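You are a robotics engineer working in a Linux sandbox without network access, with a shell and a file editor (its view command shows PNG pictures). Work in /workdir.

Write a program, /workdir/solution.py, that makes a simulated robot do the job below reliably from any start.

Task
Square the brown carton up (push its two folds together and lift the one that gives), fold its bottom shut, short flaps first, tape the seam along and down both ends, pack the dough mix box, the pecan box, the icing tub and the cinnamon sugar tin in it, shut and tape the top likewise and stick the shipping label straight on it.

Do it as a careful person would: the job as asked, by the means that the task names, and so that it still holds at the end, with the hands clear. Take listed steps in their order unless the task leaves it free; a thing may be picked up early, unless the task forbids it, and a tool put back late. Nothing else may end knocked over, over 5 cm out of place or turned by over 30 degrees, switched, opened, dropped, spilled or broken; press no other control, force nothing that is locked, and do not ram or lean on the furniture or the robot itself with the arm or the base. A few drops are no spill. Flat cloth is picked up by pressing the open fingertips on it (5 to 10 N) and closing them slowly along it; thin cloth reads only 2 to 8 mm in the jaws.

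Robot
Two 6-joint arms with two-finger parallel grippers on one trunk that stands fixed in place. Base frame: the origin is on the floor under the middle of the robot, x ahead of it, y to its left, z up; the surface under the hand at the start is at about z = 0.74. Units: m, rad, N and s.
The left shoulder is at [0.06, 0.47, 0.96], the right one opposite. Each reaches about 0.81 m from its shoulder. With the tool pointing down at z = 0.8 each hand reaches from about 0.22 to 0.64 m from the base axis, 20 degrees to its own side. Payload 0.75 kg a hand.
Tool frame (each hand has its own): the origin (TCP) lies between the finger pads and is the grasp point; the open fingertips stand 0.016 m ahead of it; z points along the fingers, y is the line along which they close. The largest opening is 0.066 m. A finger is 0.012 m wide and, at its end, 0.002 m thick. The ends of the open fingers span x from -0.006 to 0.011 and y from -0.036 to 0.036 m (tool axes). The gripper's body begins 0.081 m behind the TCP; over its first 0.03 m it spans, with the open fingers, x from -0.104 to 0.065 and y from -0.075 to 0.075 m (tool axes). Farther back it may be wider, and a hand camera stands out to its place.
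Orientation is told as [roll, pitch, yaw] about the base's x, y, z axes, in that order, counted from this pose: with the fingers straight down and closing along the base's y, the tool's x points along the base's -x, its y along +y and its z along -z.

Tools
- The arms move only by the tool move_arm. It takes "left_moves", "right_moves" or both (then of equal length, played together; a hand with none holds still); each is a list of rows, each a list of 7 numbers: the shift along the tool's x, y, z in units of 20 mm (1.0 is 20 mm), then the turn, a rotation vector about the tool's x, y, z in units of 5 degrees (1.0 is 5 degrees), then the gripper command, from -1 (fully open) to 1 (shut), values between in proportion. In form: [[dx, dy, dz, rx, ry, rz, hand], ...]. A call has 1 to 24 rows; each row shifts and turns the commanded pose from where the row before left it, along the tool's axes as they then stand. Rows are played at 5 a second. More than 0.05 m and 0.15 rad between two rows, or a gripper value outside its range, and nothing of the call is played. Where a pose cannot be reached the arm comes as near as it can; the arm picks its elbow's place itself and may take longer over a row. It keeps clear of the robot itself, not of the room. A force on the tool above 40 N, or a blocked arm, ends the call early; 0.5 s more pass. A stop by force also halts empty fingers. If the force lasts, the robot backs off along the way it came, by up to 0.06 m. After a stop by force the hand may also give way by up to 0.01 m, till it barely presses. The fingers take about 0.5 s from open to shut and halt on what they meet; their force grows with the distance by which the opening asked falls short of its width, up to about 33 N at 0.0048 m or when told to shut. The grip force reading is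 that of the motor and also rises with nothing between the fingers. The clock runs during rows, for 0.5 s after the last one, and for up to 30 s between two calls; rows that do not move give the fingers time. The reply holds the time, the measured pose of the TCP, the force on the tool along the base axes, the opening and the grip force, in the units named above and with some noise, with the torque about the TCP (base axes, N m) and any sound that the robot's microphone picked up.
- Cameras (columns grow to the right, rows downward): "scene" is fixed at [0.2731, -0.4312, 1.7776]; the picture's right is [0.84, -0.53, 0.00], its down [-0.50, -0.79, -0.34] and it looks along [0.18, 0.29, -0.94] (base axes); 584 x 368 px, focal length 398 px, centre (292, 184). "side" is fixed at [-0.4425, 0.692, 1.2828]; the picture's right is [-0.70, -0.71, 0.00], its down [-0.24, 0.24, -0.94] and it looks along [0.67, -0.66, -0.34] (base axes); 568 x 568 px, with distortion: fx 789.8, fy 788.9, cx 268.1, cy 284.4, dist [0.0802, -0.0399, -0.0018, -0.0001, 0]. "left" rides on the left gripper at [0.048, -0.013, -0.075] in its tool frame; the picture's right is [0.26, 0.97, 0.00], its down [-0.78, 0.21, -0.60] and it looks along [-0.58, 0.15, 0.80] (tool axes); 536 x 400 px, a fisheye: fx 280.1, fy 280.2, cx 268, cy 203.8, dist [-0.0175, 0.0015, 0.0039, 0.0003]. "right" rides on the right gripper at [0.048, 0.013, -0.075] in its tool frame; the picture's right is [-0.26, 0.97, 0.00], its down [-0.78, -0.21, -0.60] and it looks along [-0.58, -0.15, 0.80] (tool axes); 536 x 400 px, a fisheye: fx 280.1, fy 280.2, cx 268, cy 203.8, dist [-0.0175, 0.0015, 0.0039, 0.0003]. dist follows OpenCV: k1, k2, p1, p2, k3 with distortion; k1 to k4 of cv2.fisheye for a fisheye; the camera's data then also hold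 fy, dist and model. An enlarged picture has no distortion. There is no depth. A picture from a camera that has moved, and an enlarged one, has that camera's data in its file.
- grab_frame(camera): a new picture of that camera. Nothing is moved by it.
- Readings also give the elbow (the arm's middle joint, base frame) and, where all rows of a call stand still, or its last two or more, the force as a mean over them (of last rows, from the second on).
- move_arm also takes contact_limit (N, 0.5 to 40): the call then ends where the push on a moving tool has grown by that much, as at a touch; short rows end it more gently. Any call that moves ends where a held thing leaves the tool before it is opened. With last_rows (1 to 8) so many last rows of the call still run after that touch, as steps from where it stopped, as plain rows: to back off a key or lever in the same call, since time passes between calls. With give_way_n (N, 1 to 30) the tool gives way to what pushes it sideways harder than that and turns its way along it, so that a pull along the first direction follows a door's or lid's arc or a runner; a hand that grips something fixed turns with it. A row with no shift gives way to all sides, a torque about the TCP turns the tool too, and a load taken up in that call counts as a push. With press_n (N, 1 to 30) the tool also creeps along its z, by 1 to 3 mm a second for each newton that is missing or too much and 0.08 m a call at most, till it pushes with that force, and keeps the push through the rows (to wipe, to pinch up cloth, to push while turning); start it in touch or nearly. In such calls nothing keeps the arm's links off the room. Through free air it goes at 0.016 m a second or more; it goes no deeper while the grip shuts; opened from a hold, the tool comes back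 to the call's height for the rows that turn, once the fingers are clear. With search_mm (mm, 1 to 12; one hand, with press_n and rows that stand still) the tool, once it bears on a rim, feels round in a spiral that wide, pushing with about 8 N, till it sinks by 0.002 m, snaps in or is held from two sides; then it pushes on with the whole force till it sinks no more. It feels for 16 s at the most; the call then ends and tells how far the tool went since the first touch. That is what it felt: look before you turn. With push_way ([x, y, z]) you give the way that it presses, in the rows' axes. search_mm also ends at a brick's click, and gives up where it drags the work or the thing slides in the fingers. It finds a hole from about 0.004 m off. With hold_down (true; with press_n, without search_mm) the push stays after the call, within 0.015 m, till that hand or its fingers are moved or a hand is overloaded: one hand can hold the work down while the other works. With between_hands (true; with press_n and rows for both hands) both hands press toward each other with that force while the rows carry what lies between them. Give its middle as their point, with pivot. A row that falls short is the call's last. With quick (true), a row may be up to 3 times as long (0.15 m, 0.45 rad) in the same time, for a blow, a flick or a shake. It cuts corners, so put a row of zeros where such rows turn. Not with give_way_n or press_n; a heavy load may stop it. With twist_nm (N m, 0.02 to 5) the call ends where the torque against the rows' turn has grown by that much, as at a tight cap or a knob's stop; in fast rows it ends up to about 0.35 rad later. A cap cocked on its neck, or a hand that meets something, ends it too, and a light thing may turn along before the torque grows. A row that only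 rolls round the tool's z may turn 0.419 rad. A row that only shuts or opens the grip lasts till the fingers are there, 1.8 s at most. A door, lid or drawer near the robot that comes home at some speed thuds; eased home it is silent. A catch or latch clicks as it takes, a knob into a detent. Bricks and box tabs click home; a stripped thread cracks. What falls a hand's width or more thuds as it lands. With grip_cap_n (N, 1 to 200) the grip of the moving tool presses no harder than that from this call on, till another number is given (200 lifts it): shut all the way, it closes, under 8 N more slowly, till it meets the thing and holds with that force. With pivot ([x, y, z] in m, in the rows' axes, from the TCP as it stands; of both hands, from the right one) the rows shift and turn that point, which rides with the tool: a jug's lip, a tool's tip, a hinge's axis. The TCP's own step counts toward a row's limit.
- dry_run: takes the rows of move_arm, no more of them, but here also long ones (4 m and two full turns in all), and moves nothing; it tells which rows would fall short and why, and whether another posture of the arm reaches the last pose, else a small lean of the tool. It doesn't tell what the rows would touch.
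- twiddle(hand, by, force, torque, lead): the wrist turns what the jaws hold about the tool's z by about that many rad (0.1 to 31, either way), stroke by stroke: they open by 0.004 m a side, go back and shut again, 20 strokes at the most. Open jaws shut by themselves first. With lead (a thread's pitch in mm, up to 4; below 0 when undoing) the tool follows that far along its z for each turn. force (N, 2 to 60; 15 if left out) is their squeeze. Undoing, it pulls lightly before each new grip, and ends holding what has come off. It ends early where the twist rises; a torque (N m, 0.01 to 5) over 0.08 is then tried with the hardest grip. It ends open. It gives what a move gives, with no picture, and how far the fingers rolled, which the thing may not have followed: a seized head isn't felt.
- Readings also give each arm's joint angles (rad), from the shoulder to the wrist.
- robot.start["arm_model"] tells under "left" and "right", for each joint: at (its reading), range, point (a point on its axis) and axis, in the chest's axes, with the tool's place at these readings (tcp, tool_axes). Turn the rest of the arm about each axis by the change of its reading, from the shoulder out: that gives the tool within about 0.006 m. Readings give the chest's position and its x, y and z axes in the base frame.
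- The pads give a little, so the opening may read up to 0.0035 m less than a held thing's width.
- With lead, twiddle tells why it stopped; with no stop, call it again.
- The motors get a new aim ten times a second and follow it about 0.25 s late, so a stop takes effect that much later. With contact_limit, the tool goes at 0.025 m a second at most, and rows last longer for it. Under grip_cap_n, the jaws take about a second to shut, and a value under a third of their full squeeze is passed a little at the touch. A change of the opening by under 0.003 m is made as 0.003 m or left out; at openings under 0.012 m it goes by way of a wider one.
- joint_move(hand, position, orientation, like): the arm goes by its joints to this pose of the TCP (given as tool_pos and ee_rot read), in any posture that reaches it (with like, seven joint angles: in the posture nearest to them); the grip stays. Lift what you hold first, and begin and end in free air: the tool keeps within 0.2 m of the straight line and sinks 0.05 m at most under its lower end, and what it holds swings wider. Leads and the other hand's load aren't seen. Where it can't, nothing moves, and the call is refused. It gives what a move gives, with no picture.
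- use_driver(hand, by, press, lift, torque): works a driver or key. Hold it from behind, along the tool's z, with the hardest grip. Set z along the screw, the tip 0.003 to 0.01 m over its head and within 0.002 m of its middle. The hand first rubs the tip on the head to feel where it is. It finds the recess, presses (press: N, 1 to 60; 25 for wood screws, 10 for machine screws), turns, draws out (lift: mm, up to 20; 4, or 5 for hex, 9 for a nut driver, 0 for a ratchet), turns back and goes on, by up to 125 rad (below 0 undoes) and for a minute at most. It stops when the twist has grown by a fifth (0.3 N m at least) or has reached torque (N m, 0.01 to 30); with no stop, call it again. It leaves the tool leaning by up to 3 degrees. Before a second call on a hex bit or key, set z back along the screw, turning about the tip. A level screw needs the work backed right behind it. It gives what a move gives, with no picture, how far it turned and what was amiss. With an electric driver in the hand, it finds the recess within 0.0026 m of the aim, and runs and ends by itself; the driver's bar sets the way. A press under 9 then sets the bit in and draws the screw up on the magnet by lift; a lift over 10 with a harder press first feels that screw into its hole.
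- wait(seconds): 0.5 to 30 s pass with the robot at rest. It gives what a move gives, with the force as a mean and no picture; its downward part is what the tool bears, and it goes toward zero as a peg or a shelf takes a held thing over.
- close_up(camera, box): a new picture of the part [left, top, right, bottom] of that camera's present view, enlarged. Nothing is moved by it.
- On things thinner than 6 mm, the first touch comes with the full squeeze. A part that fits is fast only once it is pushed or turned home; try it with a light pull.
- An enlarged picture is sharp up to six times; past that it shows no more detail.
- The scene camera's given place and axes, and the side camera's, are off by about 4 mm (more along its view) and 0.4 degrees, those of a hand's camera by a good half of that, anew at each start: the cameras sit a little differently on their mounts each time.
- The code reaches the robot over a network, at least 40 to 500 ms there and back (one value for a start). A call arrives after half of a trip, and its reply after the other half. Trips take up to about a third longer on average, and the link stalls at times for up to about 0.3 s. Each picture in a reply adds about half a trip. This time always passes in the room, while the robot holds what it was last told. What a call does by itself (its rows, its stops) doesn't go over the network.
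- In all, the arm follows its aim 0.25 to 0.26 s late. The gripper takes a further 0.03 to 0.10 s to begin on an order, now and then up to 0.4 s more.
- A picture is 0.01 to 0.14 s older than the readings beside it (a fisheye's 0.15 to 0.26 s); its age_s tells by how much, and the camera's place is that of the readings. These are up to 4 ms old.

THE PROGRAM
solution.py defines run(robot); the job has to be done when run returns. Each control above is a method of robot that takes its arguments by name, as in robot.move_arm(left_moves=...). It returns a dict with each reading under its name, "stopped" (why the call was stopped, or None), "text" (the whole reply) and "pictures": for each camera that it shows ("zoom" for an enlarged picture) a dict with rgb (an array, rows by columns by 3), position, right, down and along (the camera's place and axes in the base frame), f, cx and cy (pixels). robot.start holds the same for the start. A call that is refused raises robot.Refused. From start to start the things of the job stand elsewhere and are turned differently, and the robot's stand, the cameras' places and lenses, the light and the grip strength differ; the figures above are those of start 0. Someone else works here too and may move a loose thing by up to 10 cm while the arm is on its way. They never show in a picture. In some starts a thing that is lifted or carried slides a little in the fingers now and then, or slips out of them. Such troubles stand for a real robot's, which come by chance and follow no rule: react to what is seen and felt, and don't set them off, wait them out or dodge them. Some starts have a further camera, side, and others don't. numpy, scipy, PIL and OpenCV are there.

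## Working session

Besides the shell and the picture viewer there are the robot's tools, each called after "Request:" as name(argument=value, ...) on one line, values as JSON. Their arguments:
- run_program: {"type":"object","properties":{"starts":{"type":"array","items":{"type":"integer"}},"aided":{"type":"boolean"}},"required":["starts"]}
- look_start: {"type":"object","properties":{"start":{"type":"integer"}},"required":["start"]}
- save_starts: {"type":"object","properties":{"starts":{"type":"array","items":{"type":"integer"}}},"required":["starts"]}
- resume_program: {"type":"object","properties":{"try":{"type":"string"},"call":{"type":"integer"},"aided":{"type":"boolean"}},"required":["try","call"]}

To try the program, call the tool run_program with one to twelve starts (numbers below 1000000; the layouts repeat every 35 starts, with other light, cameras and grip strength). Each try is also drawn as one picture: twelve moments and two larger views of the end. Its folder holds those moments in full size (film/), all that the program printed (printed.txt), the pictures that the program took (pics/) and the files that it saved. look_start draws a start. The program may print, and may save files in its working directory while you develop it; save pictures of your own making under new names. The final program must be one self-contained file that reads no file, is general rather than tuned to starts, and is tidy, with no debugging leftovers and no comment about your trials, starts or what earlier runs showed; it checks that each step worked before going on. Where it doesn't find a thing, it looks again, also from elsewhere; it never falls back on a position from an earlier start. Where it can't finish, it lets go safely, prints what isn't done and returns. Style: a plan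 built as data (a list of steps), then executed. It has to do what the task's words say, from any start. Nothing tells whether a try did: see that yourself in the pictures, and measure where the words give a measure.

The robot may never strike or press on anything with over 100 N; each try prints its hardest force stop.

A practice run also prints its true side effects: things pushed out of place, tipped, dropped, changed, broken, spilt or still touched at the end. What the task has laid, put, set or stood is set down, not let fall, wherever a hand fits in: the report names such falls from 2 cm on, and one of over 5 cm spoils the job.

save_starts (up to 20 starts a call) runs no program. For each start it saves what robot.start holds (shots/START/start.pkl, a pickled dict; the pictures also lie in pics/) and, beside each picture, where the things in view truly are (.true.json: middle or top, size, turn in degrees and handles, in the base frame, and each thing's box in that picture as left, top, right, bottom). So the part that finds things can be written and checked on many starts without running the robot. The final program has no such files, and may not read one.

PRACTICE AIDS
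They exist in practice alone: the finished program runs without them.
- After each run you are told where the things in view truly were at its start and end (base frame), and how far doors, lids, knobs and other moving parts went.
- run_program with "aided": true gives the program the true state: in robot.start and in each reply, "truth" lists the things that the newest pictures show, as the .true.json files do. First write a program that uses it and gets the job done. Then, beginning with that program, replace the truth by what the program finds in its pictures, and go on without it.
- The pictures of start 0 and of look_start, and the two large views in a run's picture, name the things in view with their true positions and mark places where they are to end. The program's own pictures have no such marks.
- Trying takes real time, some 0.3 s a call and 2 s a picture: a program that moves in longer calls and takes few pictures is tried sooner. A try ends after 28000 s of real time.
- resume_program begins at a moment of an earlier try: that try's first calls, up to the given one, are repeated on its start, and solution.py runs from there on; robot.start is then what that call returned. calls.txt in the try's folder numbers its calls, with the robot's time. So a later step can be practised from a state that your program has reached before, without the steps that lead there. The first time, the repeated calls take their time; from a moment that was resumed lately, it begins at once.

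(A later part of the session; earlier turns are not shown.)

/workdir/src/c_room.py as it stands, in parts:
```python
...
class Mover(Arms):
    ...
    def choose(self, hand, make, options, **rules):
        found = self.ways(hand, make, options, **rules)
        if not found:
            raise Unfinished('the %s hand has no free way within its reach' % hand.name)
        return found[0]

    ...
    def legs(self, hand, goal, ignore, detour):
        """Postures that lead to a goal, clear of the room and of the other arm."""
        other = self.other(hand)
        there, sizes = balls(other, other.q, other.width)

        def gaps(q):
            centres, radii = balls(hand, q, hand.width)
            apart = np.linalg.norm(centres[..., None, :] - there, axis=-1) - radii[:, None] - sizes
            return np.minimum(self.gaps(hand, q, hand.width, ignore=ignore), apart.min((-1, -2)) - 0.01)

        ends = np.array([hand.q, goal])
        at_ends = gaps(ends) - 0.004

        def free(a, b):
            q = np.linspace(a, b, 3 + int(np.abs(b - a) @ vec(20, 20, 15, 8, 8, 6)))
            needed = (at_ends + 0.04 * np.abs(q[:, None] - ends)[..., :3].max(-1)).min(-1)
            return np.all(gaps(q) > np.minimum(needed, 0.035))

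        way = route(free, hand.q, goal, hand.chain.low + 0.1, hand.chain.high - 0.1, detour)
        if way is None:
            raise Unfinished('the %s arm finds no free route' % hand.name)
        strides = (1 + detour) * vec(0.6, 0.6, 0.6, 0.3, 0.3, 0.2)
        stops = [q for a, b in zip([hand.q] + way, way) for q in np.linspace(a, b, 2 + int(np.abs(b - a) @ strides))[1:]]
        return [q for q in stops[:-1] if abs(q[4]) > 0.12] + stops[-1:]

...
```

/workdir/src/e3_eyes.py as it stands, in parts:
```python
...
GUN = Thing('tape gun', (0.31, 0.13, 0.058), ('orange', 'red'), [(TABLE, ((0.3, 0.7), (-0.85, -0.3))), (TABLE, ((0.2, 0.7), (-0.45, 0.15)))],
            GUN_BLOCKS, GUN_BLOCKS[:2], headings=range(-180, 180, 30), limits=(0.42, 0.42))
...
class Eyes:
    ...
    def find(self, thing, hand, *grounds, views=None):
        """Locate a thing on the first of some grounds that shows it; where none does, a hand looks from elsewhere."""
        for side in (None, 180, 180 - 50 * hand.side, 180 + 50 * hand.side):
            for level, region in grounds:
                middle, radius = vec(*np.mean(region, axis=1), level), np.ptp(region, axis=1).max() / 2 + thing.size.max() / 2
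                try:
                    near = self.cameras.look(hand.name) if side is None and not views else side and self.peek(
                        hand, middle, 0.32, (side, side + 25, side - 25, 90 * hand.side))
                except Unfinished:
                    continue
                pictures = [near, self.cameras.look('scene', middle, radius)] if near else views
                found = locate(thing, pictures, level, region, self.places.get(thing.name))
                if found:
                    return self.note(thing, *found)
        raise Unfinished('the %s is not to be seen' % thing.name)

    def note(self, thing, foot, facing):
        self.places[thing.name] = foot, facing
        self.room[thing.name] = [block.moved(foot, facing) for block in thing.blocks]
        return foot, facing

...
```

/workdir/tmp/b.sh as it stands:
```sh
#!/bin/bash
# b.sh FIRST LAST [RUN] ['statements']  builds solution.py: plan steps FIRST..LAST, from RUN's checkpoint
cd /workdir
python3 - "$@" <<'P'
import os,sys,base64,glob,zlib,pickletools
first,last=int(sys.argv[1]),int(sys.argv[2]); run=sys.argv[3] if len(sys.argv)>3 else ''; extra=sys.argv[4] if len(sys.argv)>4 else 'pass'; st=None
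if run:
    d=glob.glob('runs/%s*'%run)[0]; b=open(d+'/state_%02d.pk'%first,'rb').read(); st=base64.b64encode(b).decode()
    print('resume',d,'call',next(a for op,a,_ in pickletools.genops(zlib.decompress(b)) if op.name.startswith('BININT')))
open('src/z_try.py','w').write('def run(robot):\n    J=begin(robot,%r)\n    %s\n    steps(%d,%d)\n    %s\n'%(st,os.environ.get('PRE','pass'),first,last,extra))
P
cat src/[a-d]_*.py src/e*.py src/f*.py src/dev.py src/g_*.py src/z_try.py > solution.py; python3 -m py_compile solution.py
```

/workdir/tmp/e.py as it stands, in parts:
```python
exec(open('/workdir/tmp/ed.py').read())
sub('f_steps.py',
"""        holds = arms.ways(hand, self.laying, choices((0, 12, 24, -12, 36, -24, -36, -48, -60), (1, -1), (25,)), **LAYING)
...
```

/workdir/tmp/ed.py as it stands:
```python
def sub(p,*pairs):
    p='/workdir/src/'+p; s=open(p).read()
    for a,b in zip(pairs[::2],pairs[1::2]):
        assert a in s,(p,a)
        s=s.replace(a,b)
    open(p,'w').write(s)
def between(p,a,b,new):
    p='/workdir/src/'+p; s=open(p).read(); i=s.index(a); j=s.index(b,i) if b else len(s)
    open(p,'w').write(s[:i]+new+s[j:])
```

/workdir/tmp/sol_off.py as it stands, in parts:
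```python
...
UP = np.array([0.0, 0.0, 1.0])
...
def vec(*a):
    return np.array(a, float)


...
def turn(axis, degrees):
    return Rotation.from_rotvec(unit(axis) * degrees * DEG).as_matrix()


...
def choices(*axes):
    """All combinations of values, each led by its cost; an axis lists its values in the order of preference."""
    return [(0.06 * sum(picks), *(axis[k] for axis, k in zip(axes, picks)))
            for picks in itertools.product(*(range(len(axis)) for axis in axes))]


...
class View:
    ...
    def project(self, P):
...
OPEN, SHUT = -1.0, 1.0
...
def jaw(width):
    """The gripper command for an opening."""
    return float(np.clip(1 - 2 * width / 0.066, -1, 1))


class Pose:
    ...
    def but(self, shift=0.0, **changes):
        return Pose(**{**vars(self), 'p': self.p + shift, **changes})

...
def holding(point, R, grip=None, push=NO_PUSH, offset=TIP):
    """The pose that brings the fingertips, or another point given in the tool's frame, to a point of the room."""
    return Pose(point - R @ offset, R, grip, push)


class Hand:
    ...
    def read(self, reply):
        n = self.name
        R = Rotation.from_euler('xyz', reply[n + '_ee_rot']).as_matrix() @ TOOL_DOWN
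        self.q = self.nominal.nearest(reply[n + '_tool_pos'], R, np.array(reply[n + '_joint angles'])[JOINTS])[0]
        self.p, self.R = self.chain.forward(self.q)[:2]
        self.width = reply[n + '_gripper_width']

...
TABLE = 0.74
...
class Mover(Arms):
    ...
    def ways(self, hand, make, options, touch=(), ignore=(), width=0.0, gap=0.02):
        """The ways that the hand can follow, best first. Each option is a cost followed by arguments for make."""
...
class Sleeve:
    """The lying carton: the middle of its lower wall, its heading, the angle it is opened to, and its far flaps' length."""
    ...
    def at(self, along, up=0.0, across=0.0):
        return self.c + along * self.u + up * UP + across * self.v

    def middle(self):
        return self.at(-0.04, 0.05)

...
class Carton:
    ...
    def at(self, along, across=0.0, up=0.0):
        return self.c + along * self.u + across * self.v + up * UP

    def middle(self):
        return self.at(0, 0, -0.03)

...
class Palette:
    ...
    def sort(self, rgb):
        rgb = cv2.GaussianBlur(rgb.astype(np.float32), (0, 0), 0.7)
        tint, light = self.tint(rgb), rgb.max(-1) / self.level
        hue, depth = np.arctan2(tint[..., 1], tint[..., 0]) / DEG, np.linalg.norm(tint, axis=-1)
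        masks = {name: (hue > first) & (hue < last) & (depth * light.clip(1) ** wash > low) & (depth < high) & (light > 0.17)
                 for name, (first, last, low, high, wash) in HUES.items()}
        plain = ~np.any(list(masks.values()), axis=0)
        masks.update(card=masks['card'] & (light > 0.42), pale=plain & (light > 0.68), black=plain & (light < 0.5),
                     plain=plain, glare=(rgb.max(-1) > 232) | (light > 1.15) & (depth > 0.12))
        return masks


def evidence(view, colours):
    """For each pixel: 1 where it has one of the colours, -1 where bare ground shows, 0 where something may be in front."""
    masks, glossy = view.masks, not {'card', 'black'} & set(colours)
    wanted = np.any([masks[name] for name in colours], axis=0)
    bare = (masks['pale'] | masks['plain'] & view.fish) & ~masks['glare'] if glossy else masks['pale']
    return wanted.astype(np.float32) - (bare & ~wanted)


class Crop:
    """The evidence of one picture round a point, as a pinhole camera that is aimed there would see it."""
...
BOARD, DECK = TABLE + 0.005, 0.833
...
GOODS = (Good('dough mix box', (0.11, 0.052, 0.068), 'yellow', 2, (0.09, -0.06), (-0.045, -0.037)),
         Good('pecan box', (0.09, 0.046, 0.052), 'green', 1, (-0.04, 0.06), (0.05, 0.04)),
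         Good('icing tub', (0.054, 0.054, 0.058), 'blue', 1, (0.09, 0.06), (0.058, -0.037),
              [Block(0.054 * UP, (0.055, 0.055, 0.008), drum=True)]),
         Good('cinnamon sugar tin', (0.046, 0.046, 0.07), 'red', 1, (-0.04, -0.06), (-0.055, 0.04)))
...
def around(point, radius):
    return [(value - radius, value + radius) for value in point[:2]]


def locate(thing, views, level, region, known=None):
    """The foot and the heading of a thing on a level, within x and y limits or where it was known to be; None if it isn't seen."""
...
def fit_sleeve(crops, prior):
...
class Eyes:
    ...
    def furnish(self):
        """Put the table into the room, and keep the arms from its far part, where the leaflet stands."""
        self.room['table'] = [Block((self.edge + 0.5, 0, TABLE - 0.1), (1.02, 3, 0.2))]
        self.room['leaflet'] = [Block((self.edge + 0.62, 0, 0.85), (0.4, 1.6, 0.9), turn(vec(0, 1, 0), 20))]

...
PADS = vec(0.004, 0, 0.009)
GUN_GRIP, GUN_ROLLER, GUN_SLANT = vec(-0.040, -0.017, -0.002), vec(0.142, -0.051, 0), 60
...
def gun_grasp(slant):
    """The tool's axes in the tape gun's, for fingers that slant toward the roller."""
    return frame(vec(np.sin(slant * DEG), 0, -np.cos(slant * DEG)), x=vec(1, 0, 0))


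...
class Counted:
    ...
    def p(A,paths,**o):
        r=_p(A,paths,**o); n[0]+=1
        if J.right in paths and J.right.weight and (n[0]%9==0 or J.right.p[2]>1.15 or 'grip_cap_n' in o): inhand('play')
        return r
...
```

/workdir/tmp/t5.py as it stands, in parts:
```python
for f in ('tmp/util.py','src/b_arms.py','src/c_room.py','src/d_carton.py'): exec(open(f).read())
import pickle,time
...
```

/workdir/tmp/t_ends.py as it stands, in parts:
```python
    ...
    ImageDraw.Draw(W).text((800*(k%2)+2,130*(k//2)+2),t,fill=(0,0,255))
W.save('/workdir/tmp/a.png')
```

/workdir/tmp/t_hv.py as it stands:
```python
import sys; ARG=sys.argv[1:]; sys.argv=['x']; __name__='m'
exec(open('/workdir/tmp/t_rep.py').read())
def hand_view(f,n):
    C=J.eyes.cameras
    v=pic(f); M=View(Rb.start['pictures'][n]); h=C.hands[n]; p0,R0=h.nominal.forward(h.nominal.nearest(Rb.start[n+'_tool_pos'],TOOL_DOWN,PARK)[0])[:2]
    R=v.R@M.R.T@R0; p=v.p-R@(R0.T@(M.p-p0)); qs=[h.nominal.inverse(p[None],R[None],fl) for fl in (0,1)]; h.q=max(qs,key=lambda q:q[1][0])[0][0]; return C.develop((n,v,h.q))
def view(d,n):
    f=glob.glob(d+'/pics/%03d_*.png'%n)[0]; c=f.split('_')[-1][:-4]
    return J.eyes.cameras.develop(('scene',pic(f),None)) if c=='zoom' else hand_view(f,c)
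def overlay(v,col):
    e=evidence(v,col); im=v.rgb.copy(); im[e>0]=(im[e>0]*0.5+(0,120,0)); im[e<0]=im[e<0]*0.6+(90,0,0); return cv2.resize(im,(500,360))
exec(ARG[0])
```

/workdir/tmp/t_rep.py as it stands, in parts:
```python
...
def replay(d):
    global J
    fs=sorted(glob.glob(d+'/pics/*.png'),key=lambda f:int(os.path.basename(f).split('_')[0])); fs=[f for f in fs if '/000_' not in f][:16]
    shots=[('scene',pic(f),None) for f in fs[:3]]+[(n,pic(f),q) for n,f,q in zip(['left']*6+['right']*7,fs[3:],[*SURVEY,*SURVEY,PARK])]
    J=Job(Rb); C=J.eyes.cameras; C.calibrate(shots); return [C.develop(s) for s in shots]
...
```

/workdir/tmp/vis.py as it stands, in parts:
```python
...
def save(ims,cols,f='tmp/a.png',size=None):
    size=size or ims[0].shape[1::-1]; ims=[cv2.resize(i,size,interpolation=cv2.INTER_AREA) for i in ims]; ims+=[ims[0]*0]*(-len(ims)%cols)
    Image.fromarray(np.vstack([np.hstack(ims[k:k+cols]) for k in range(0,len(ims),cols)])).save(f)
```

```bash
cd /workdir; cat runs/137_start303/printed.txt; grep -n "left the tool" -B14 -A6 runs/137_start303/calls.txt | cut -c1-260 | head -60; cat runs/137_start281/printed.txt; cat runs/137_start290/printed.txt; cat tmp/t_rep.py; cat src/e1_lens.py
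```

```text
Setback: the right arm was stopped on its way: stopped (right hand): the held thing left the tool; the commanded pose is now the measured one.
Setback: the right hand has no free way within its reach.
Setback: the right hand has no free way within its reach.
Setback: the right hand has no free way within its reach.
Setback: the right hand has no free way within its reach.
Setback: the right hand has no free way within its reach.
Setback: the right hand has no free way within its reach.
Could not tape the bottom: the right hand has no free way within its reach.
Not done: tape the bottom; turn the carton to face the robot; lay it on its side; stand it top up; open the top wide; pack the dough mix box; pack the pecan box; pack the icing tub; pack the cinnamon sugar tin; fold the top; tape the top; stick the label on; press the label down.
Setback: the dough mix box does not stay in its place.
Setback: the dough mix box does not stay in its place.
Setback: the dough mix box does not stay in its place.
Setback: the dough mix box does not stay in its place.
Setback: the dough mix box does not stay in its place.
The carton is packed, taped and labelled.
Setback: a move was stopped: stopped in row 10 (right hand): the force on the tool passed its limit at 43 N (the readings are from after the stop); the commanded pose is now the measured one.
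The carton is packed, taped and labelled.
# replays the survey of a run from its pictures:  python3 tmp/t_rep.py RUNDIR...
import os,glob,sys,json,pickle
from PIL import Image
dirs=[os.path.abspath(d) for d in sys.argv[1:]]
os.chdir('/workdir/tmp'); exec(open('sol_off.py').read())
def log(*a): print(*a)
class Rb: start=pickle.load(open('../shots/24/start.pkl','rb'))
def pic(f): return View(dict(json.load(open(f[:-3]+'json')),rgb=np.array(Image.open(f).convert('RGB'))))
def replay(d):
    global J
    fs=sorted(glob.glob(d+'/pics/*.png'),key=lambda f:int(os.path.basename(f).split('_')[0])); fs=[f for f in fs if '/000_' not in f][:16]
    shots=[('scene',pic(f),None) for f in fs[:3]]+[(n,pic(f),q) for n,f,q in zip(['left']*6+['right']*7,fs[3:],[*SURVEY,*SURVEY,PARK])]
    J=Job(Rb); C=J.eyes.cameras; C.calibrate(shots); return [C.develop(s) for s in shots]
if __name__=='__main__':
  for d in dirs:
    views=replay(d); print(d, {k:np.round(v[:6]/DEG,1) for k,v in J.eyes.cameras.errors.items() if k!='scene'})
    grid, pale = votes(views, ('pale', 'card'), TABLE, ((0.15, 0.45), (-0.6, 0.4))); print('edge',grid[0, 3 + np.argmax(pale.mean(0)[6:] - pale.mean(0)[:-6]), 0])
    for th in (FLAT,GUN,FEEDER,*GOODS): print(th.name,locate(th,views,*th.grounds[0]))


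PARK = vec(0, -35, 125, 0, 80, 0) * DEG
SURVEY = np.array([(75, 0, 125, -60, 65, -25), (25, 35, 70, 0, 80, -100), (15, 25, 90, -130, -50, -50),
                   (85, 45, 60, 115, -70, 40), (10, 15, 115, 95, 55, 55), (70, 55, 35, -25, 65, 155)]) * DEG
ARM_SPREAD = np.r_[vec(1.2, 0.3, 0.2, 2.5, 2.5, 2.5) * DEG, [0.002] * 3, [0.003] * 3]
SCENE_SPREAD = np.r_[[0.004] * 3, [0.005] * 3]


def landmarks(view):
    """Marks in a picture that is laid flat on the table: their places there, their rays in the camera, their looks."""
    origin, pitch = vec(0.15, -0.7, TABLE + 0.02), 0.001
    grid = origin + pitch * np.stack(np.meshgrid(np.arange(900), np.arange(1300), 0), -1)[:, :, 0]
    uv = view.project(grid).astype(np.float32)
    grey = cv2.cvtColor(view.rgb, cv2.COLOR_RGB2GRAY)
    lit = cv2.erode(cv2.dilate((grey > 70).astype(np.uint8), np.ones((7, 7))), np.ones((13, 13)), borderValue=0)
    usable = cv2.remap(lit, uv, None, cv2.INTER_NEAREST)
    usable &= np.linalg.norm(grid - view.p, axis=-1) < 2.4 * (view.p[2] - origin[2])
    flat, sift = cv2.remap(grey, uv, None, cv2.INTER_CUBIC), cv2.SIFT_create(1500, 3, 0.02, enable_precise_upscale=True)
    marks = [cv2.KeyPoint(*k.pt, k.size, 0, k.response, k.octave)
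             for k in {k.pt: k for k in sift.detect(flat, usable) if k.size < 14}.values()]
    if len(marks) < 3:
        return None
    marks, looks = sift.compute(flat, marks)
    places = origin + pitch * np.array([(*k.pt, 0) for k in marks])
    rays = (places - view.p) @ view.R
    return places, rays / np.linalg.norm(rays, axis=1, keepdims=True), np.sqrt(looks / looks.sum(1, keepdims=True))


def alike(a, b):
    """The numbers of the landmarks that two pictures share."""
    unlike = 2 - 2 * a[2] @ b[2].T
    unlike[cdist(a[0], b[0]) > 0.15] = 4
    best, two = unlike.argmin(1), np.partition(unlike, 1, axis=1)[:, :2]
    sure = np.flatnonzero((two[:, 0] < np.minimum(0.5 * two[:, 1], 0.12)) & (unlike.argmin(0)[best] == np.arange(len(best))))
    return sure, best[sure]


class Cameras:
    """Pictures with the true places of their cameras."""

    def __init__(self, arms):
        self.arms, self.robot = arms, arms.robot
        self.hands = {hand.name: hand for hand in arms.hands}
        self.errors = {'scene': np.zeros(6), 'left': np.zeros(12), 'right': np.zeros(12)}
        self.scene, self.palettes = View(self.robot.start['pictures']['scene']), {}

    def true(self, camera, view, q, error):
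        """A view put where it truly was; a hand's error holds six joint offsets and then its camera's shift and turn."""
        if camera == 'scene':
            return view.placed(view.p + error[:3], rotmat(error[3:]) @ view.R)
        chain = self.hands[camera].nominal
        p, R, _, _ = chain.forward(np.array([q, q + error[:6]]))
        return view.placed(p[1] + R[1] @ ((view.p - p[0]) @ R[0] + error[6:9]), R[1] @ rotmat(error[9:]) @ R[0].T @ view.R)

    def shoot(self, camera, point=None, radius=None):
        """A picture as it is told, with the posture that it was taken in; the scene's can be enlarged round a point."""
        if camera != 'scene':
            self.arms.wait(0.5)
            return camera, View(self.robot.grab_frame(camera=camera)['pictures'][camera]), self.hands[camera].q
        if point is None:
            return camera, View(self.robot.grab_frame(camera=camera)['pictures'][camera]), None
        size = vec(*self.scene.rgb.shape[1::-1])
        half = np.minimum(radius * self.scene.f / np.linalg.norm(point - self.scene.p), size / 2)
        middle = np.clip(self.scene.project(point), half, size - half)
        box = [float(v) for v in (*(middle - half), *(middle + half))]
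        return camera, View(self.robot.close_up(camera=camera, box=box)['pictures']['zoom']), None

    def develop(self, shot):
        """A picture with its true place and its pixels sorted by colour; those of the arms count as unknown."""
        camera = shot[0]
        view = self.true(*shot, self.errors[camera])
        view.masks = self.palettes[camera].sort(view.rgb)
        blind = self.arms_in(view) if camera == 'scene' else self.palettes[camera].blind
        for name in ('black', 'plain'):
            view.masks[name] &= ~blind
        return view

    def arms_in(self, view):
        """The pixels of a picture that the hands and the forearms may cover."""
        covered = np.zeros(view.rgb.shape[:2], np.uint8)
        for hand in self.hands.values():
            for centre, radius in zip(*balls(hand, hand.q, hand.width)):
                size = (radius + 0.012) * view.f[0] / np.linalg.norm(centre - view.p)
                cv2.circle(covered, [int(v) for v in view.project(centre).clip(-9999, 9999)], int(size), 1, -1)
        return covered > 0

    def look(self, camera, point=None, radius=None):
        return self.develop(self.shoot(camera, point, radius))

    def calibrate(self, shots):
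        """Find the errors of joints and cameras that make the rays to each landmark meet. Tells whether they do."""
        marks = [landmarks(view) for _, view, _ in shots]
        links = []
        for i, j in itertools.combinations([k for k, found in enumerate(marks) if found], 2):
            a, b = alike(marks[i], marks[j])
            if shots[j][0] != 'scene':
                links += [(i, j, *marks[i][1][m], *marks[j][1][n]) for m, n in list(zip(a, b))[::1 + len(a) // 80]]
        if len(links) < 200:
            return False
        links = np.array(links)
        i, j = links[:, :2].T.astype(int)
        spread = np.r_[SCENE_SPREAD, ARM_SPREAD, ARM_SPREAD]

        def errors(x):
            return dict(zip(self.errors, np.split(x * spread, (6, 18))))

        def misses(x):
            error = errors(x)
            views = [self.true(*shot, error[shot[0]]) for shot in shots]
            p, R = np.array([view.p for view in views]), np.array([view.R for view in views])
            a, b = np.einsum('nij,nj->ni', R[i], links[:, 2:5]), np.einsum('nij,nj->ni', R[j], links[:, 5:])
            na, nb = np.cross(p[j] - p[i], a), np.cross(p[j] - p[i], b)
            return (na * b).sum(1) / np.sqrt((na ** 2 + nb ** 2).sum(1) + 1e-12)

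        x = np.zeros(len(spread))
        for scale in (0.05, 0.03, 0.02, 0.01, 0.005, 0.003, 0.002, 0.002, 0.002, 0.002):
            miss = misses(x)
            slopes = np.array([(misses(x + 1e-4 * e) - miss) / 1e-4 for e in np.eye(len(x))])
            weighted = slopes * (scale / (scale ** 2 + miss ** 2)) ** 2
            x -= np.linalg.solve(weighted @ slopes.T + np.eye(len(x)), weighted @ miss + x)
        self.errors = errors(x)
        self.palettes = {name: Palette([view for camera, view, _ in shots if camera == name]) for name in self.errors}
        for name, hand in self.hands.items():
            hand.chain = hand.nominal.shifted(self.errors[name][:6])
            hand.read(self.arms.reply)
            hand.goal = Pose(*hand.chain.forward(hand.goal_q)[:2], hand.goal.grip)
        met = np.abs(misses(x)) < 0.004
        log('calib',len(links),met.mean(),np.median(np.abs(misses(x)))*280)
        return met.mean() > 0.6
```

```bash
cd /workdir; head -c 600 runs/137_start303/calls.txt; echo; grep -n "held thing" runs/137_start303/calls.txt | cut -c1-200; n=$(grep -n "held thing" runs/137_start303/calls.txt | head -1 | cut -d: -f1); sed -n "$((n-14)),$((n+3))p" runs/137_start303/calls.txt | cut -c1-420; ls runs/137_start303; grep -l "held thing" runs/13[3-7]*/calls.txt runs/13[3-7]*/printed.txt
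```

```text
1 1.5 s joint_move
2 3.1 s joint_move
3 4.5 s joint_move
4 6.0 s joint_move
5 7.4 s joint_move
6 7.7 s close_up
7 8.2 s close_up
8 8.7 s close_up
9 10.6 s joint_move
10 12.5 s joint_move
11 13.8 s wait
12 14.1 s grab_frame
13 15.8 s joint_move
14 17.2 s joint_move
15 18.6 s joint_move
16 20.0 s wait
17 20.3 s grab_frame
18 21.9 s joint_move
19 23.7 s joint_move
20 25.4 s joint_move
21 27.1 s joint_move
22 28.8 s joint_move
23 30.1 s wait
24 30.4 s grab_frame
25 33.1 s joint_move
26 35.8 s joint_move
27 38.4 s joint_move
28 39.7 s wait
29 40.1 s grab_frame
30 42.0 s joint_move
31 44.0 s joint_m
calls.txt
film
film.png
pics
printed.txt
solution.py
runs/134_start239/printed.txt
runs/135_start271/printed.txt
runs/137_start303/printed.txtsed: invalid option -- '1'
Usage: sed [OPTION]... {script-only-if-no-other-script} [input-file]...

  -n, --quiet, --silent
                 suppress automatic printing of pattern space
      --debug
                 annotate program execution
  -e script, --expression=script
                 add the script to the commands to be executed
  -f script-file, --file=script-file
                 add the contents of script-file to the commands to be executed
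  --follow-symlinks
                 follow symlinks when processing in place
  -i[SUFFIX], --in-place[=SUFFIX]
                 edit files in place (makes backup if SUFFIX supplied)
  -l N, --line-length=N
                 specify the desired line-wrap length for the 'l' command
  --posix
                 disable all GNU extensions.
  -E, -r, --regexp-extended
                 use extended regular expressions in the script
                 (for portability use POSIX -E).
  -s, --separate
                 consider files as separate rather than as a single,
                 continuous long stream.
      --sandbox
                 operate in sandbox mode (disable e/r/w commands).
  -u, --unbuffered
                 load minimal amounts of data from the input files and flush
                 the output buffers more often
  -z, --null-data
                 separate lines by NUL characters
      --help     display this help and exit
      --version  output version information and exit

If no -e, --expression, -f, or --file option is given, then the first
non-option argument is taken as the sed script to interpret.  All
remaining arguments are names of input files; if no input files are
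specified, then the standard input is read.

GNU sed home page: <https://www.gnu.org/software/sed/>.
General help using GNU software: <https://www.gnu.org/gethelp/>.
```

```bash
cd /workdir; cat > tmp/q1.txt <<'E'
d='/workdir/runs/137_start291'
replay(d); J.eyes.edge=0.255
vs=[view(d,n) for n in (371,376,379)]
prior=Sleeve((0.408,-0.163),0,104)
for v in vs:
    m=v.masks
    rgb=v.rgb
    print(rgb.shape, (rgb.max(-1)>250).mean(), (rgb.min(-1)>250).mean())
P=J.eyes.cameras.palettes
print({k:(p.level,p.grey) for k,p in P.items()})
v=vs[1]
for pt in [prior.at(0.0,0.17), prior.at(0.05,0.17), prior.at(-0.05,0.17), vec(0.3,0.1,0.74), vec(0.3,-0.0,0.74), vec(0.5,0.0,0.74), vec(0.6,-0.2,0.74)]:
    uv=v.project(pt).astype(int); print(pt.round(2),uv, v.rgb[uv[1],uv[0]] if 0<=uv[1]<400 and 0<=uv[0]<536 else None)
Image.fromarray(np.vstack([np.hstack([cv2.resize(v.rgb,(500,360)) for v in vs]),np.hstack([overlay(v,('card','orange')) for v in vs])])).save('/workdir/tmp/a.png')
E
python3 tmp/t_hv.py "$(cat tmp/q1.txt)"
```

```text
calib 1812 0.9282560706401766 0.15263350329807576
(368, 584, 3) 0.011265075938058368 0.00013493895175699822
(400, 536, 3) 0.4277891791044776 0.16300839552238805
(400, 536, 3) 0.03265391791044776 0.01635261194029851
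{'scene': (np.float64(196.0), array([ 0.0343, -0.0447])), 'left': (np.float64(221.0), array([ 0.0412, -0.0494])), 'right': (np.float64(190.0), array([ 0.0234, -0.0387]))}
[ 0.41 -0.16  0.91] [255 157] [255 224 165]
[ 0.41 -0.11  0.91] [287 149] [255 255 191]
[ 0.41 -0.21  0.91] [228 164] [248 225 165]
[0.3  0.1  0.74] [407 -57] None
[ 0.3  -0.    0.74] [329 -29] None
[0.5  0.   0.74] [389  76] [249 241 226]
[ 0.6  -0.2   0.74] [313 133] [255 244 182]
```

View /workdir/tmp/a.png

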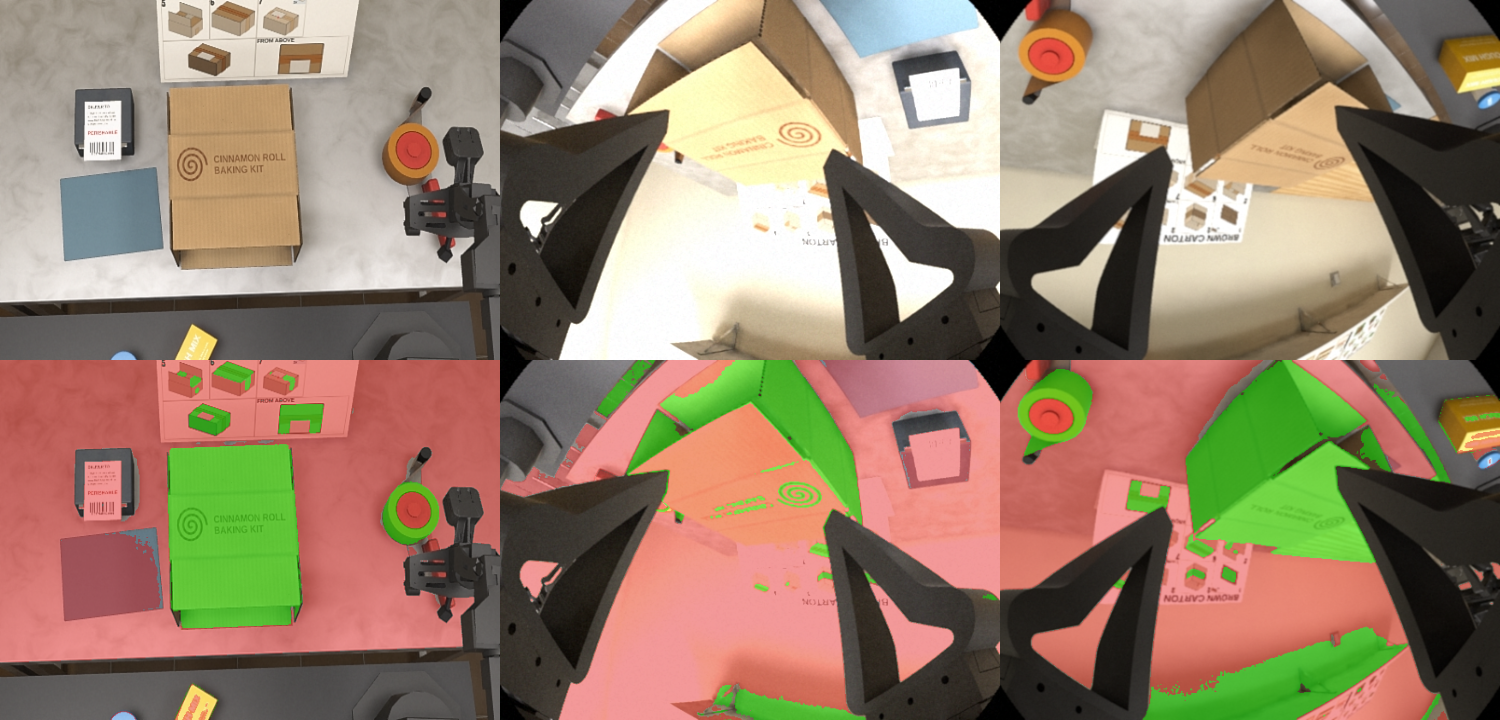

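```bash
cd /workdir; grep -n "" runs/137_start303/calls.txt | tail -130 | awk '{printf "%s %s %s | ", $1,$2,$4}' | cut -c1-4000; echo; cat runs/134_start239/printed.txt | grep -n -i -B3 -A8 "held thing" | cut -c1-220 | head -40; cat runs/135_start271/printed.txt
```

```text
485:485 760.8 close_up | 486:486 763.3 move_arm | 487:487 765.0 joint_move | 488:488 766.7 joint_move | 489:489 768.0 wait | 490:490 768.4 grab_frame | 491:491 770.2 move_arm | 492:492 771.8 joint_move | 493:493 773.1 wait | 494:494 773.5 grab_frame | 495:495 775.2 wait | 496:496 775.5 grab_frame | 497:497 776.0 close_up | 498:498 777.6 wait | 499:499 777.9 grab_frame | 500:500 778.4 close_up | 501:501 780.0 wait | 502:502 780.4 grab_frame | 503:503 780.9 close_up | 504:504 782.8 joint_move | 505:505 784.2 wait | 506:506 784.5 grab_frame | 507:507 784.9 close_up | 508:508 786.5 move_arm | 509:509 789.3 move_arm | 510:510 791.1 joint_move | 511:511 792.8 joint_move | 512:512 794.1 joint_move | 513:513 794.5 close_up | 514:514 796.4 joint_move | 515:515 798.2 joint_move | 516:516 799.5 wait | 517:517 799.8 grab_frame | 518:518 801.6 joint_move | 519:519 803.0 wait | 520:520 803.3 grab_frame | 521:521 805.0 wait | 522:522 805.4 grab_frame | 523:523 805.9 close_up | 524:524 807.8 joint_move | 525:525 809.1 wait | 526:526 809.4 grab_frame | 527:527 809.9 close_up | 528:528 811.4 move_arm | 529:529 814.0 move_arm | 530:530 815.7 joint_move | 531:531 817.5 joint_move | 532:532 818.9 joint_move | 533:533 819.2 close_up | 534:534 821.1 joint_move | 535:535 822.8 joint_move | 536:536 824.1 wait | 537:537 824.5 grab_frame | 538:538 826.3 joint_move | 539:539 827.7 wait | 540:540 828.0 grab_frame | 541:541 829.8 wait | 542:542 830.1 grab_frame | 543:543 830.8 close_up | 544:544 832.8 joint_move | 545:545 834.0 wait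 | 546:546 834.4 grab_frame | 547:547 834.9 close_up | 548:548 836.4 move_arm | 549:549 839.0 move_arm | 550:550 840.8 joint_move | 551:551 842.5 joint_move | 552:552 843.9 joint_move | 553:553 844.3 close_up | 554:554 846.2 joint_move | 555:555 847.9 joint_move | 556:556 849.3 wait | 557:557 849.6 grab_frame | 558:558 851.4 joint_move | 559:559 852.7 wait | 560:560 853.0 grab_frame | 561:561 854.7 wait | 562:562 855.0 grab_frame | 563:563 855.5 close_up | 564:564 857.5 joint_move | 565:565 858.9 wait | 566:566 859.1 grab_frame | 567:567 859.6 close_up | 568:568 861.2 move_arm | 569:569 863.8 move_arm | 570:570 865.5 joint_move | 571:571 867.2 joint_move | 572:572 868.7 joint_move | 573:573 869.0 close_up | 574:574 870.9 joint_move | 575:575 872.6 joint_move | 576:576 873.9 wait | 577:577 874.2 grab_frame | 578:578 876.1 joint_move | 579:579 877.4 wait | 580:580 877.7 grab_frame | 581:581 879.5 wait | 582:582 879.8 grab_frame | 583:583 880.3 close_up | 584:584 882.2 joint_move | 585:585 883.5 wait | 586:586 883.9 grab_frame | 587:587 884.3 close_up | 588:588 885.9 move_arm | 589:589 888.7 move_arm | 590:590 890.4 joint_move | 591:591 892.1 joint_move | 592:592 893.5 joint_move | 593:593 893.8 close_up | 594:594 895.7 joint_move | 595:595 897.4 joint_move | 596:596 898.7 wait | 597:597 899.0 grab_frame | 598:598 900.9 joint_move | 599:599 902.2 wait | 600:600 902.5 grab_frame | 601:601 904.3 wait | 602:602 904.7 grab_frame | 603:603 905.2 close_up | 604:604 907.1 joint_move | 605:605 908.4 wait | 606:606 908.8 grab_frame | 607:607 909.2 close_up | 608:608 910.7 move_arm | 609:609 913.5 move_arm | 610:610 914.8 move_arm | 611:611 916.5 joint_move | 612:612 918.2 joint_move | 613:613 919.4 move_arm | 614:614 920.8 joint_move | 

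1:477 the right arm was stopped on its way: stopped (right hand): the held thing left the tool; the commanded pose is now the measured one
2-509 the right hand has no free way within its reach
3-530 the right hand has no free way within its reach
4-551 the right hand has no free way within its reach
5-572 the right hand has no free way within its reach
Setback: a move was stopped: stopped in row 8 (left hand): the held thing left the tool; the commanded pose is now the measured one.
The carton is packed, taped and labelled.
```

```bash
cd /workdir; python3 - <<'E'
exec(open('/workdir/tmp/ed.py').read())
sub('e2_fit.py',"""        masks.update(card=masks['card'] & (light > 0.42), pale=plain & (light > 0.68), black=plain & (light < 0.5),
""","""        bleached = (rgb[..., 0] > 240) & (rgb[..., 2] < 225) & (depth > 0.15) & (hue > -125) & (hue < -42)
        masks.update(card=masks['card'] & (light > 0.42), pale=plain & ~bleached & (light > 0.68), black=plain & (light < 0.5),
""")
E
tmp/b.sh 0 21 >/dev/null; cp solution.py tmp/sol_off.py; cp tmp/final_v3.py solution.py
cat > tmp/q1.txt <<'E'
d='/workdir/runs/137_start291'
replay(d); J.eyes.edge=0.255
vs=[view(d,n) for n in (371,376,379)]
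prior=Sleeve((0.408,-0.163),0,104)
crops=[Crop(v,evidence(v,('card','orange')),prior.middle(),1.1*prior.RADIUS) for v in vs]
for crop in crops:
    bb=(crop.ground[...,0]<0.255)|(crop.ground[...,1]>0.2); crop.values[bb&(crop.values>0)]=0
r=fit_sleeve(crops,prior); print(r[0].c,r[0].facing,r[0].angle,r[1:])
hand=J.right; arms=J.arms; J.eyes.furnish()
def ok(foot,facing,n,opts):
    def path(skew, roll, slant):
        R = turn(UP, facing + skew) @ turn(vec(1, 0, 0), roll) @ gun_grasp(slant)
        down = holding(foot + turn(UP, facing) @ GUN_GRIP + 0.029 * UP, R, jaw(0.05), offset=PADS)
        return [down.but(0.09 * UP, grip=OPEN), down.but(0.05 * UP), down, down.but(0.04 * UP, grip=SHUT),
                down.but(0.16 * UP, grip=SHUT), down.but(0.3 * UP, R=R @ turn(vec(0, 1, 0), 35), grip=SHUT)][:n]
    return bool(arms.ways(hand,path,opts,touch=('table',),gap=0.01))
o1=choices((0, -7, 7, -14, 14), (0, -6, 6), (15, 5)); o2=choices((180,173,187),(0,-6,6),(0,-15,15)); o3=choices((0,-7,7),(0,-6,6),(15,5,-10))
for foot in [(0.423,-0.775),(0.42,-0.58),(0.3,-0.6),(0.55,-0.7),(0.35,-0.85),(0.55,-0.45)]:
    f=vec(*foot,TABLE)
    for nm,n,o in (('6',6,o1),('5',5,o1),('4',4,o3),('rev4',4,o2)):
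        print(foot,nm.ljust(5),''.join('#' if ok(f,a,n,o) else '.' for a in range(-180,180,15)))
E
python3 tmp/t_hv.py "$(cat tmp/q1.txt)"
```

```text
calib 1812 0.9282560706401766 0.15263350329807576
[ 0.4156 -0.165   0.74  ] 0.0 95.4 (np.float64(0.9470303563572371), np.float64(0.04099125724519413), np.float64(0.10736325385694245))
(0.423, -0.775) 6     ..###############.......
(0.423, -0.775) 5     ########################
(0.423, -0.775) 4     ########################
(0.423, -0.775) rev4  ########################
(0.42, -0.58) 6     ..###################...
(0.42, -0.58) 5     ########################
(0.42, -0.58) 4     ########################
(0.42, -0.58) rev4  ########################
(0.3, -0.6) 6     #####################...
(0.3, -0.6) 5     ########################
(0.3, -0.6) 4     ########################
(0.3, -0.6) rev4  ########################
(0.55, -0.7) 6     ....#############.......
(0.55, -0.7) 5     ..##################....
(0.55, -0.7) 4     .#######################
(0.55, -0.7) rev4  ########################
(0.35, -0.85) 6     .################.......
(0.35, -0.85) 5     ########################
(0.35, -0.85) 4     ########################
(0.35, -0.85) rev4  ########################
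(0.55, -0.45) 6     .....###############....
(0.55, -0.45) 5     ..####################..
(0.55, -0.45) 4     .#######################
(0.55, -0.45) rev4  ########################
```

```bash
cd /workdir; ls runs/137_start281/pics | tr '\n' ' ' | cut -c1-2600; echo; awk '{printf "%s %s | ", $1,$4}' runs/137_start281/calls.txt | cut -c1500-4200
```

```text
000_left.json 000_left.png 000_right.json 000_right.png 000_scene.json 000_scene.png 000_side.json 000_side.png 006_zoom.json 006_zoom.png 007_zoom.json 007_zoom.png 008_zoom.json 008_zoom.png 012_left.json 012_left.png 018_left.json 018_left.png 027_left.json 027_left.png 033_left.json 033_left.png 039_left.json 039_left.png 047_left.json 047_left.png 056_right.json 056_right.png 062_right.json 062_right.png 071_right.json 071_right.png 077_right.json 077_right.png 083_right.json 083_right.png 090_right.json 090_right.png 097_right.json 097_right.png 1005_zoom.json 1005_zoom.png 1009_left.json 1009_left.png 1012_right.json 1012_right.png 1017_zoom.json 1017_zoom.png 1019_left.json 1019_left.png 1021_right.json 1021_right.png 102_left.json 102_left.png 1031_zoom.json 1031_zoom.png 1036_left.json 1036_left.png 103_zoom.json 103_zoom.png 1062_zoom.json 1062_zoom.png 1066_right.json 1066_right.png 1070_right.json 1070_right.png 1071_zoom.json 1071_zoom.png 1160_right.json 1160_right.png 1161_zoom.json 1161_zoom.png 1165_zoom.json 1165_zoom.png 1170_left.json 1170_left.png 1173_right.json 1173_right.png 1179_left.json 1179_left.png 1180_zoom.json 1180_zoom.png 1189_zoom.json 1189_zoom.png 1191_right.json 1191_right.png 1195_zoom.json 1195_zoom.png 1204_zoom.json 1204_zoom.png 1209_left.json 1209_left.png 1212_right.json 1212_right.png 1216_zoom.json 1216_zoom.png 1218_left.json 1218_left.png 1260_zoom.json 1260_zoom.png 129_left.json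 129_left.png 130_zoom.json 130_zoom.png 156_left.json 156_left.png 157_zoom.json 157_zoom.png 179_left.json 179_left.png 180_zoom.json 180_zoom.png 207_zoom.json 207_zoom.png 211_left.json 211_left.png 215_right.json 215_right.png 220_zoom.json 220_zoom.png 222_right.json 222_right.png 278_zoom.json 278_zoom.png 283_left.json 283_left.png 288_right.json 288_right.png 293_zoom.json 293_zoom.png 295_left.json 295_left.png 297_right.json 297_right.png 317_zoom.json 317_zoom.png 322_left.json 322_left.png 326_right.json 326_right.png 331_zoom.json 331_zoom.png 333_left.json 333_left.png 336_right.json 336_right.png 346_zoom.json 346_zoom.png 351_left.json 351_left.png 379_zoom.json 379_zoom.png 383_right.json 383_right.png 387_right.json 387_right.png 388_zoom.json 388_zoom.png 496_right.json 496_right.png 497_zoom.json 497_zoom.png 501_zoom.json 501_zoom.png 507_left.json 507_left.png 510_right.json 510_right.png 516_zoom.json 516_zoom.png 518_left.json 518_left.png 520_right.json 520_right.png 532_zoom.json 532_zoom.png 537_left.json 537_left.png 541_right.json 541_right.png 549_zoom.json 549_zoom.png 551_left.json 551_left.png 55

move_arm | 103 move_arm | 104 move_arm | 105 move_arm | 106 joint_move | 107 wait | 108 grab_frame | 109 close_up | 110 joint_move | 111 move_arm | 112 move_arm | 113 move_arm | 114 move_arm | 115 joint_move | 116 joint_move | 117 joint_move | 118 move_arm | 119 move_arm | 120 move_arm | 121 move_arm | 122 move_arm | 123 move_arm | 124 move_arm | 125 move_arm | 126 move_arm | 127 move_arm | 128 move_arm | 129 move_arm | 130 joint_move | 131 wait | 132 grab_frame | 133 close_up | 134 joint_move | 135 move_arm | 136 move_arm | 137 move_arm | 138 move_arm | 139 joint_move | 140 move_arm | 141 move_arm | 142 move_arm | 143 move_arm | 144 move_arm |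 145 move_arm | 146 move_arm | 147 move_arm | 148 move_arm | 149 move_arm | 150 joint_move | 151 joint_move | 152 wait | 153 grab_frame | 154 close_up | 155 joint_move | 156 move_arm | 157 move_arm | 158 move_arm | 159 move_arm | 160 joint_move | 161 joint_move | 162 move_arm | 163 move_arm | 164 move_arm | 165 move_arm | 166 move_arm | 167 move_arm | 168 move_arm | 169 move_arm | 170 move_arm | 171 move_arm | 172 move_arm | 173 move_arm | 174 joint_move | 175 joint_move | 176 joint_move | 177 joint_move | 178 close_up | 179 joint_move | 180 joint_move | 181 wait | 182 grab_frame | 183 joint_move | 184 wait | 185 grab_frame | 186 joint_move | 187 joint_move | 188 joint_move | 189 joint_move | 190 close_up | 191 wait | 192 grab_frame | 193 move_arm | 194 move_arm | 195 move_arm | 196 move_arm | 197 move_arm | 198 move_arm | 199 move_arm | 200 move_arm | 201 move_arm | 202 move_arm | 203 move_arm | 204 move_arm | 205 move_arm | 206 move_arm | 207 move_arm | 208 move_arm | 209 move_arm | 210 move_arm | 211 move_arm | 212 move_arm | 213 move_arm | 214 move_arm | 215 move_arm | 216 move_arm | 217 move_arm | 218 move_arm | 219 move_arm | 220 move_arm | 221 move_arm | 222 move_arm | 223 move_arm | 224 move_arm | 225 move_arm | 226 move_arm | 227 move_arm | 228 move_arm | 229 move_arm | 230 move_arm | 231 move_arm | 232 move_arm | 233 move_arm | 234 joint_move | 235 joint_move | 236 joint_move | 237 move_arm | 238 wait | 239 move_arm | 240 move_arm | 241 joint_move | 242 joint_move | 243 close_up | 244 joint_move | 245 joint_move | 246 joint_move | 247 wait | 248 grab_frame | 249 joint_move | 250 joint_move | 251 wait | 252 grab_frame | 253 joint_move | 254 joint_move | 255 joint_move | 256 joint_move | 257 close_up | 258 wait | 259 grab_frame | 260 wait | 261 grab_frame | 262 joint_move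 | 263 joint_move | 264 joint_move | 265 move_arm | 266 move_arm | 267 move_arm | 268 move_arm | 269 move_arm | 270 move_arm | 271 move_arm | 272 move_arm | 273 move_arm | 274 move_arm | 275 joint_move | 276 joint_move | 277 joint_move | 2
```

```bash
cd /workdir; python3 - <<'E'
exec(open('/workdir/tmp/ed.py').read())
sub('f_steps.py',"""            def path(skew, roll, slant):
""","""            def path(skew, roll, slant, raised):
""")
sub('f_steps.py',"""                        down.but(0.16 * UP, grip=SHUT), down.but(0.3 * UP, R=R @ turn(vec(0, 1, 0), 35), grip=SHUT)]

            return self.arms.choose(hand, path, choices((0, -7, 7, -14, 14), (0, -6, 6), (15, 5)), touch=('table', GUN.name), gap=0.01)
""","""                        down.but(0.16 * UP, grip=SHUT), down.but((0.2 + 0.1 * raised) * UP, R=R @ turn(vec(0, 1, 0), 35 * raised), grip=SHUT)]

            options = [(cost + 3 * (1 - raised), *angles, raised) for cost, *angles in choices((0, -7, 7, -14, 14), (0, -6, 6), (15, 5))
                       for raised in (1, 0)]
            return self.arms.choose(hand, path, options, touch=('table', GUN.name), gap=0.01)
""")
sub('c_room.py',"strides = (1 + detour) * vec(","strides = (1 + detour + 2 * (hand.weight > 2)) * vec(")
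sub('e3_eyes.py',"""                if found:
                    return self.note(thing, *found)
""","""                if found and not self.under_carton(found[0]):
                    return self.note(thing, *found)
""")
sub('e3_eyes.py',"""    def note(self, thing, foot, facing):
""","""    def under_carton(self, foot):
        walls = self.room.get('carton')
        return bool(walls) and np.linalg.norm((np.mean([wall.centre for wall in walls], axis=0) - foot)[:2]) < 0.15

    def note(self, thing, foot, facing):
""")
E
ls runs/137_start281/pics/*.png | xargs -n1 basename | sort -n | awk -F'[_.]' '$1>545 && $1<1005 {printf "%s%s ",$1,substr($2,1,1)}'; echo; grep -n "def choices" -A5 src/a_geom.py
```

```text
549z 551l 553r 567z 572l 576r 580z 582l 585r 602z 606l 609r 616z 618r 629z 634l 638r 646r 647z 650r 651z 654r 655z 658r 659z 662r 663z 671z 675l 678r 683r 684z 690r 691z 694r 695z 698r 699z 702r 703z 706r 707z 715z 719l 722r 727r 728z 733r 734z 738r 739z 742r 743z 746r 747z 750r 751z 759z 763l 766r 771r 772z 777r 778z 781r 782z 785r 786z 790r 791z 794r 795z 803z 807l 810r 815r 816z 821r 822z 825r 826z 829r 830z 833r 834z 837r 838z 847z 851l 854r 859r 860z 865r 866z 869r 870z 880z 884l 887z 889l 911r 912z 921z 923l 943r 944z 952z 954l 975r 976z 986z 988l 
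58:def choices(*axes):
59-    """All combinations of values, each led by its cost; an axis lists its values in the order of preference."""
60-    return [(0.06 * sum(picks), *(axis[k] for axis, k in zip(axes, picks)))
61-            for picks in itertools.product(*(range(len(axis)) for axis in axes))]
62-
63-
```

```bash
cd /workdir; tmp/b.sh 0 21 >/dev/null; cp solution.py tmp/sol_off.py; cp tmp/final_v3.py solution.py
cat > tmp/q2.txt <<'E'
d='/workdir/runs/137_start281'
replay(d)
g=GOODS[0]; known=(g.waiting,-30)
ims=[]
for a in (646,650,654,658,662,683,690,694,698,702,706):
    vs=[view(d,a),view(d,a+1)]
    r=locate(g,vs,DECK,around(known[0],0.12),known); print(a,r, vs[0].p.round(3))
    known=r or known
    if a in (646,650,654): ims.append(np.vstack([cv2.resize(vs[0].rgb,(500,360)),overlay(vs[0],g.colours),overlay(vs[1],g.colours)]))
Image.fromarray(np.hstack(ims)).save('/workdir/tmp/a.png')
E
python3 tmp/t_hv.py "$(cat tmp/q2.txt)"
```

```text
calib 1865 0.9238605898123324 0.1598577252723755
   dough mix box [  0.1176  -0.0748 -29.7   ] 0.55 0.09
646 (array([ 0.1176, -0.0748,  0.833 ]), np.float64(-29.7)) [ 0.085 -0.075  1.053]
   dough mix box [  0.0893  -0.0589 -28.4   ] 0.60 0.19
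650 (array([ 0.0893, -0.0589,  0.833 ]), np.float64(-28.4)) [ 0.114 -0.088  1.052]
   dough mix box [  0.1169  -0.0741 -28.8   ] 0.55 0.08
654 (array([ 0.1169, -0.0741,  0.833 ]), np.float64(-28.8)) [ 0.085 -0.074  1.053]
   dough mix box [  0.0896  -0.0589 -28.7   ] 0.59 0.20
658 (array([ 0.0896, -0.0589,  0.833 ]), np.float64(-28.7)) [ 0.114 -0.089  1.053]
   dough mix box [  0.1169  -0.074  -29.1   ] 0.55 0.07
662 (array([ 0.1169, -0.074 ,  0.833 ]), np.float64(-29.1)) [ 0.085 -0.074  1.053]
   dough mix box [  0.1075  -0.0688 -28.7   ] 0.57 0.00
683 (array([ 0.1075, -0.0688,  0.833 ]), np.float64(-28.7)) [ 0.211 -0.46   1.102]
   dough mix box [  0.1204  -0.0757 -28.8   ] 0.48 0.33
690 (array([ 0.1204, -0.0757,  0.833 ]), np.float64(-28.8)) [ 0.103 -0.083  1.053]
   dough mix box [  0.0895  -0.0588 -28.1   ] 0.60 0.17
694 (array([ 0.0895, -0.0588,  0.833 ]), np.float64(-28.099999999999998)) [ 0.118 -0.089  1.052]
   dough mix box [  0.1162  -0.0739 -29.    ] 0.55 0.09
698 (array([ 0.1162, -0.0739,  0.833 ]), np.float64(-28.999999999999996)) [ 0.086 -0.073  1.053]
   dough mix box [  0.0889  -0.0587 -28.7   ] 0.60 0.21
702 (array([ 0.0889, -0.0587,  0.833 ]), np.float64(-28.7)) [ 0.115 -0.089  1.052]
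   dough mix box [  0.1162  -0.0735 -28.5   ] 0.55 0.08
706 (array([ 0.1162, -0.0735,  0.833 ]), np.float64(-28.5)) [ 0.085 -0.074  1.053]
```

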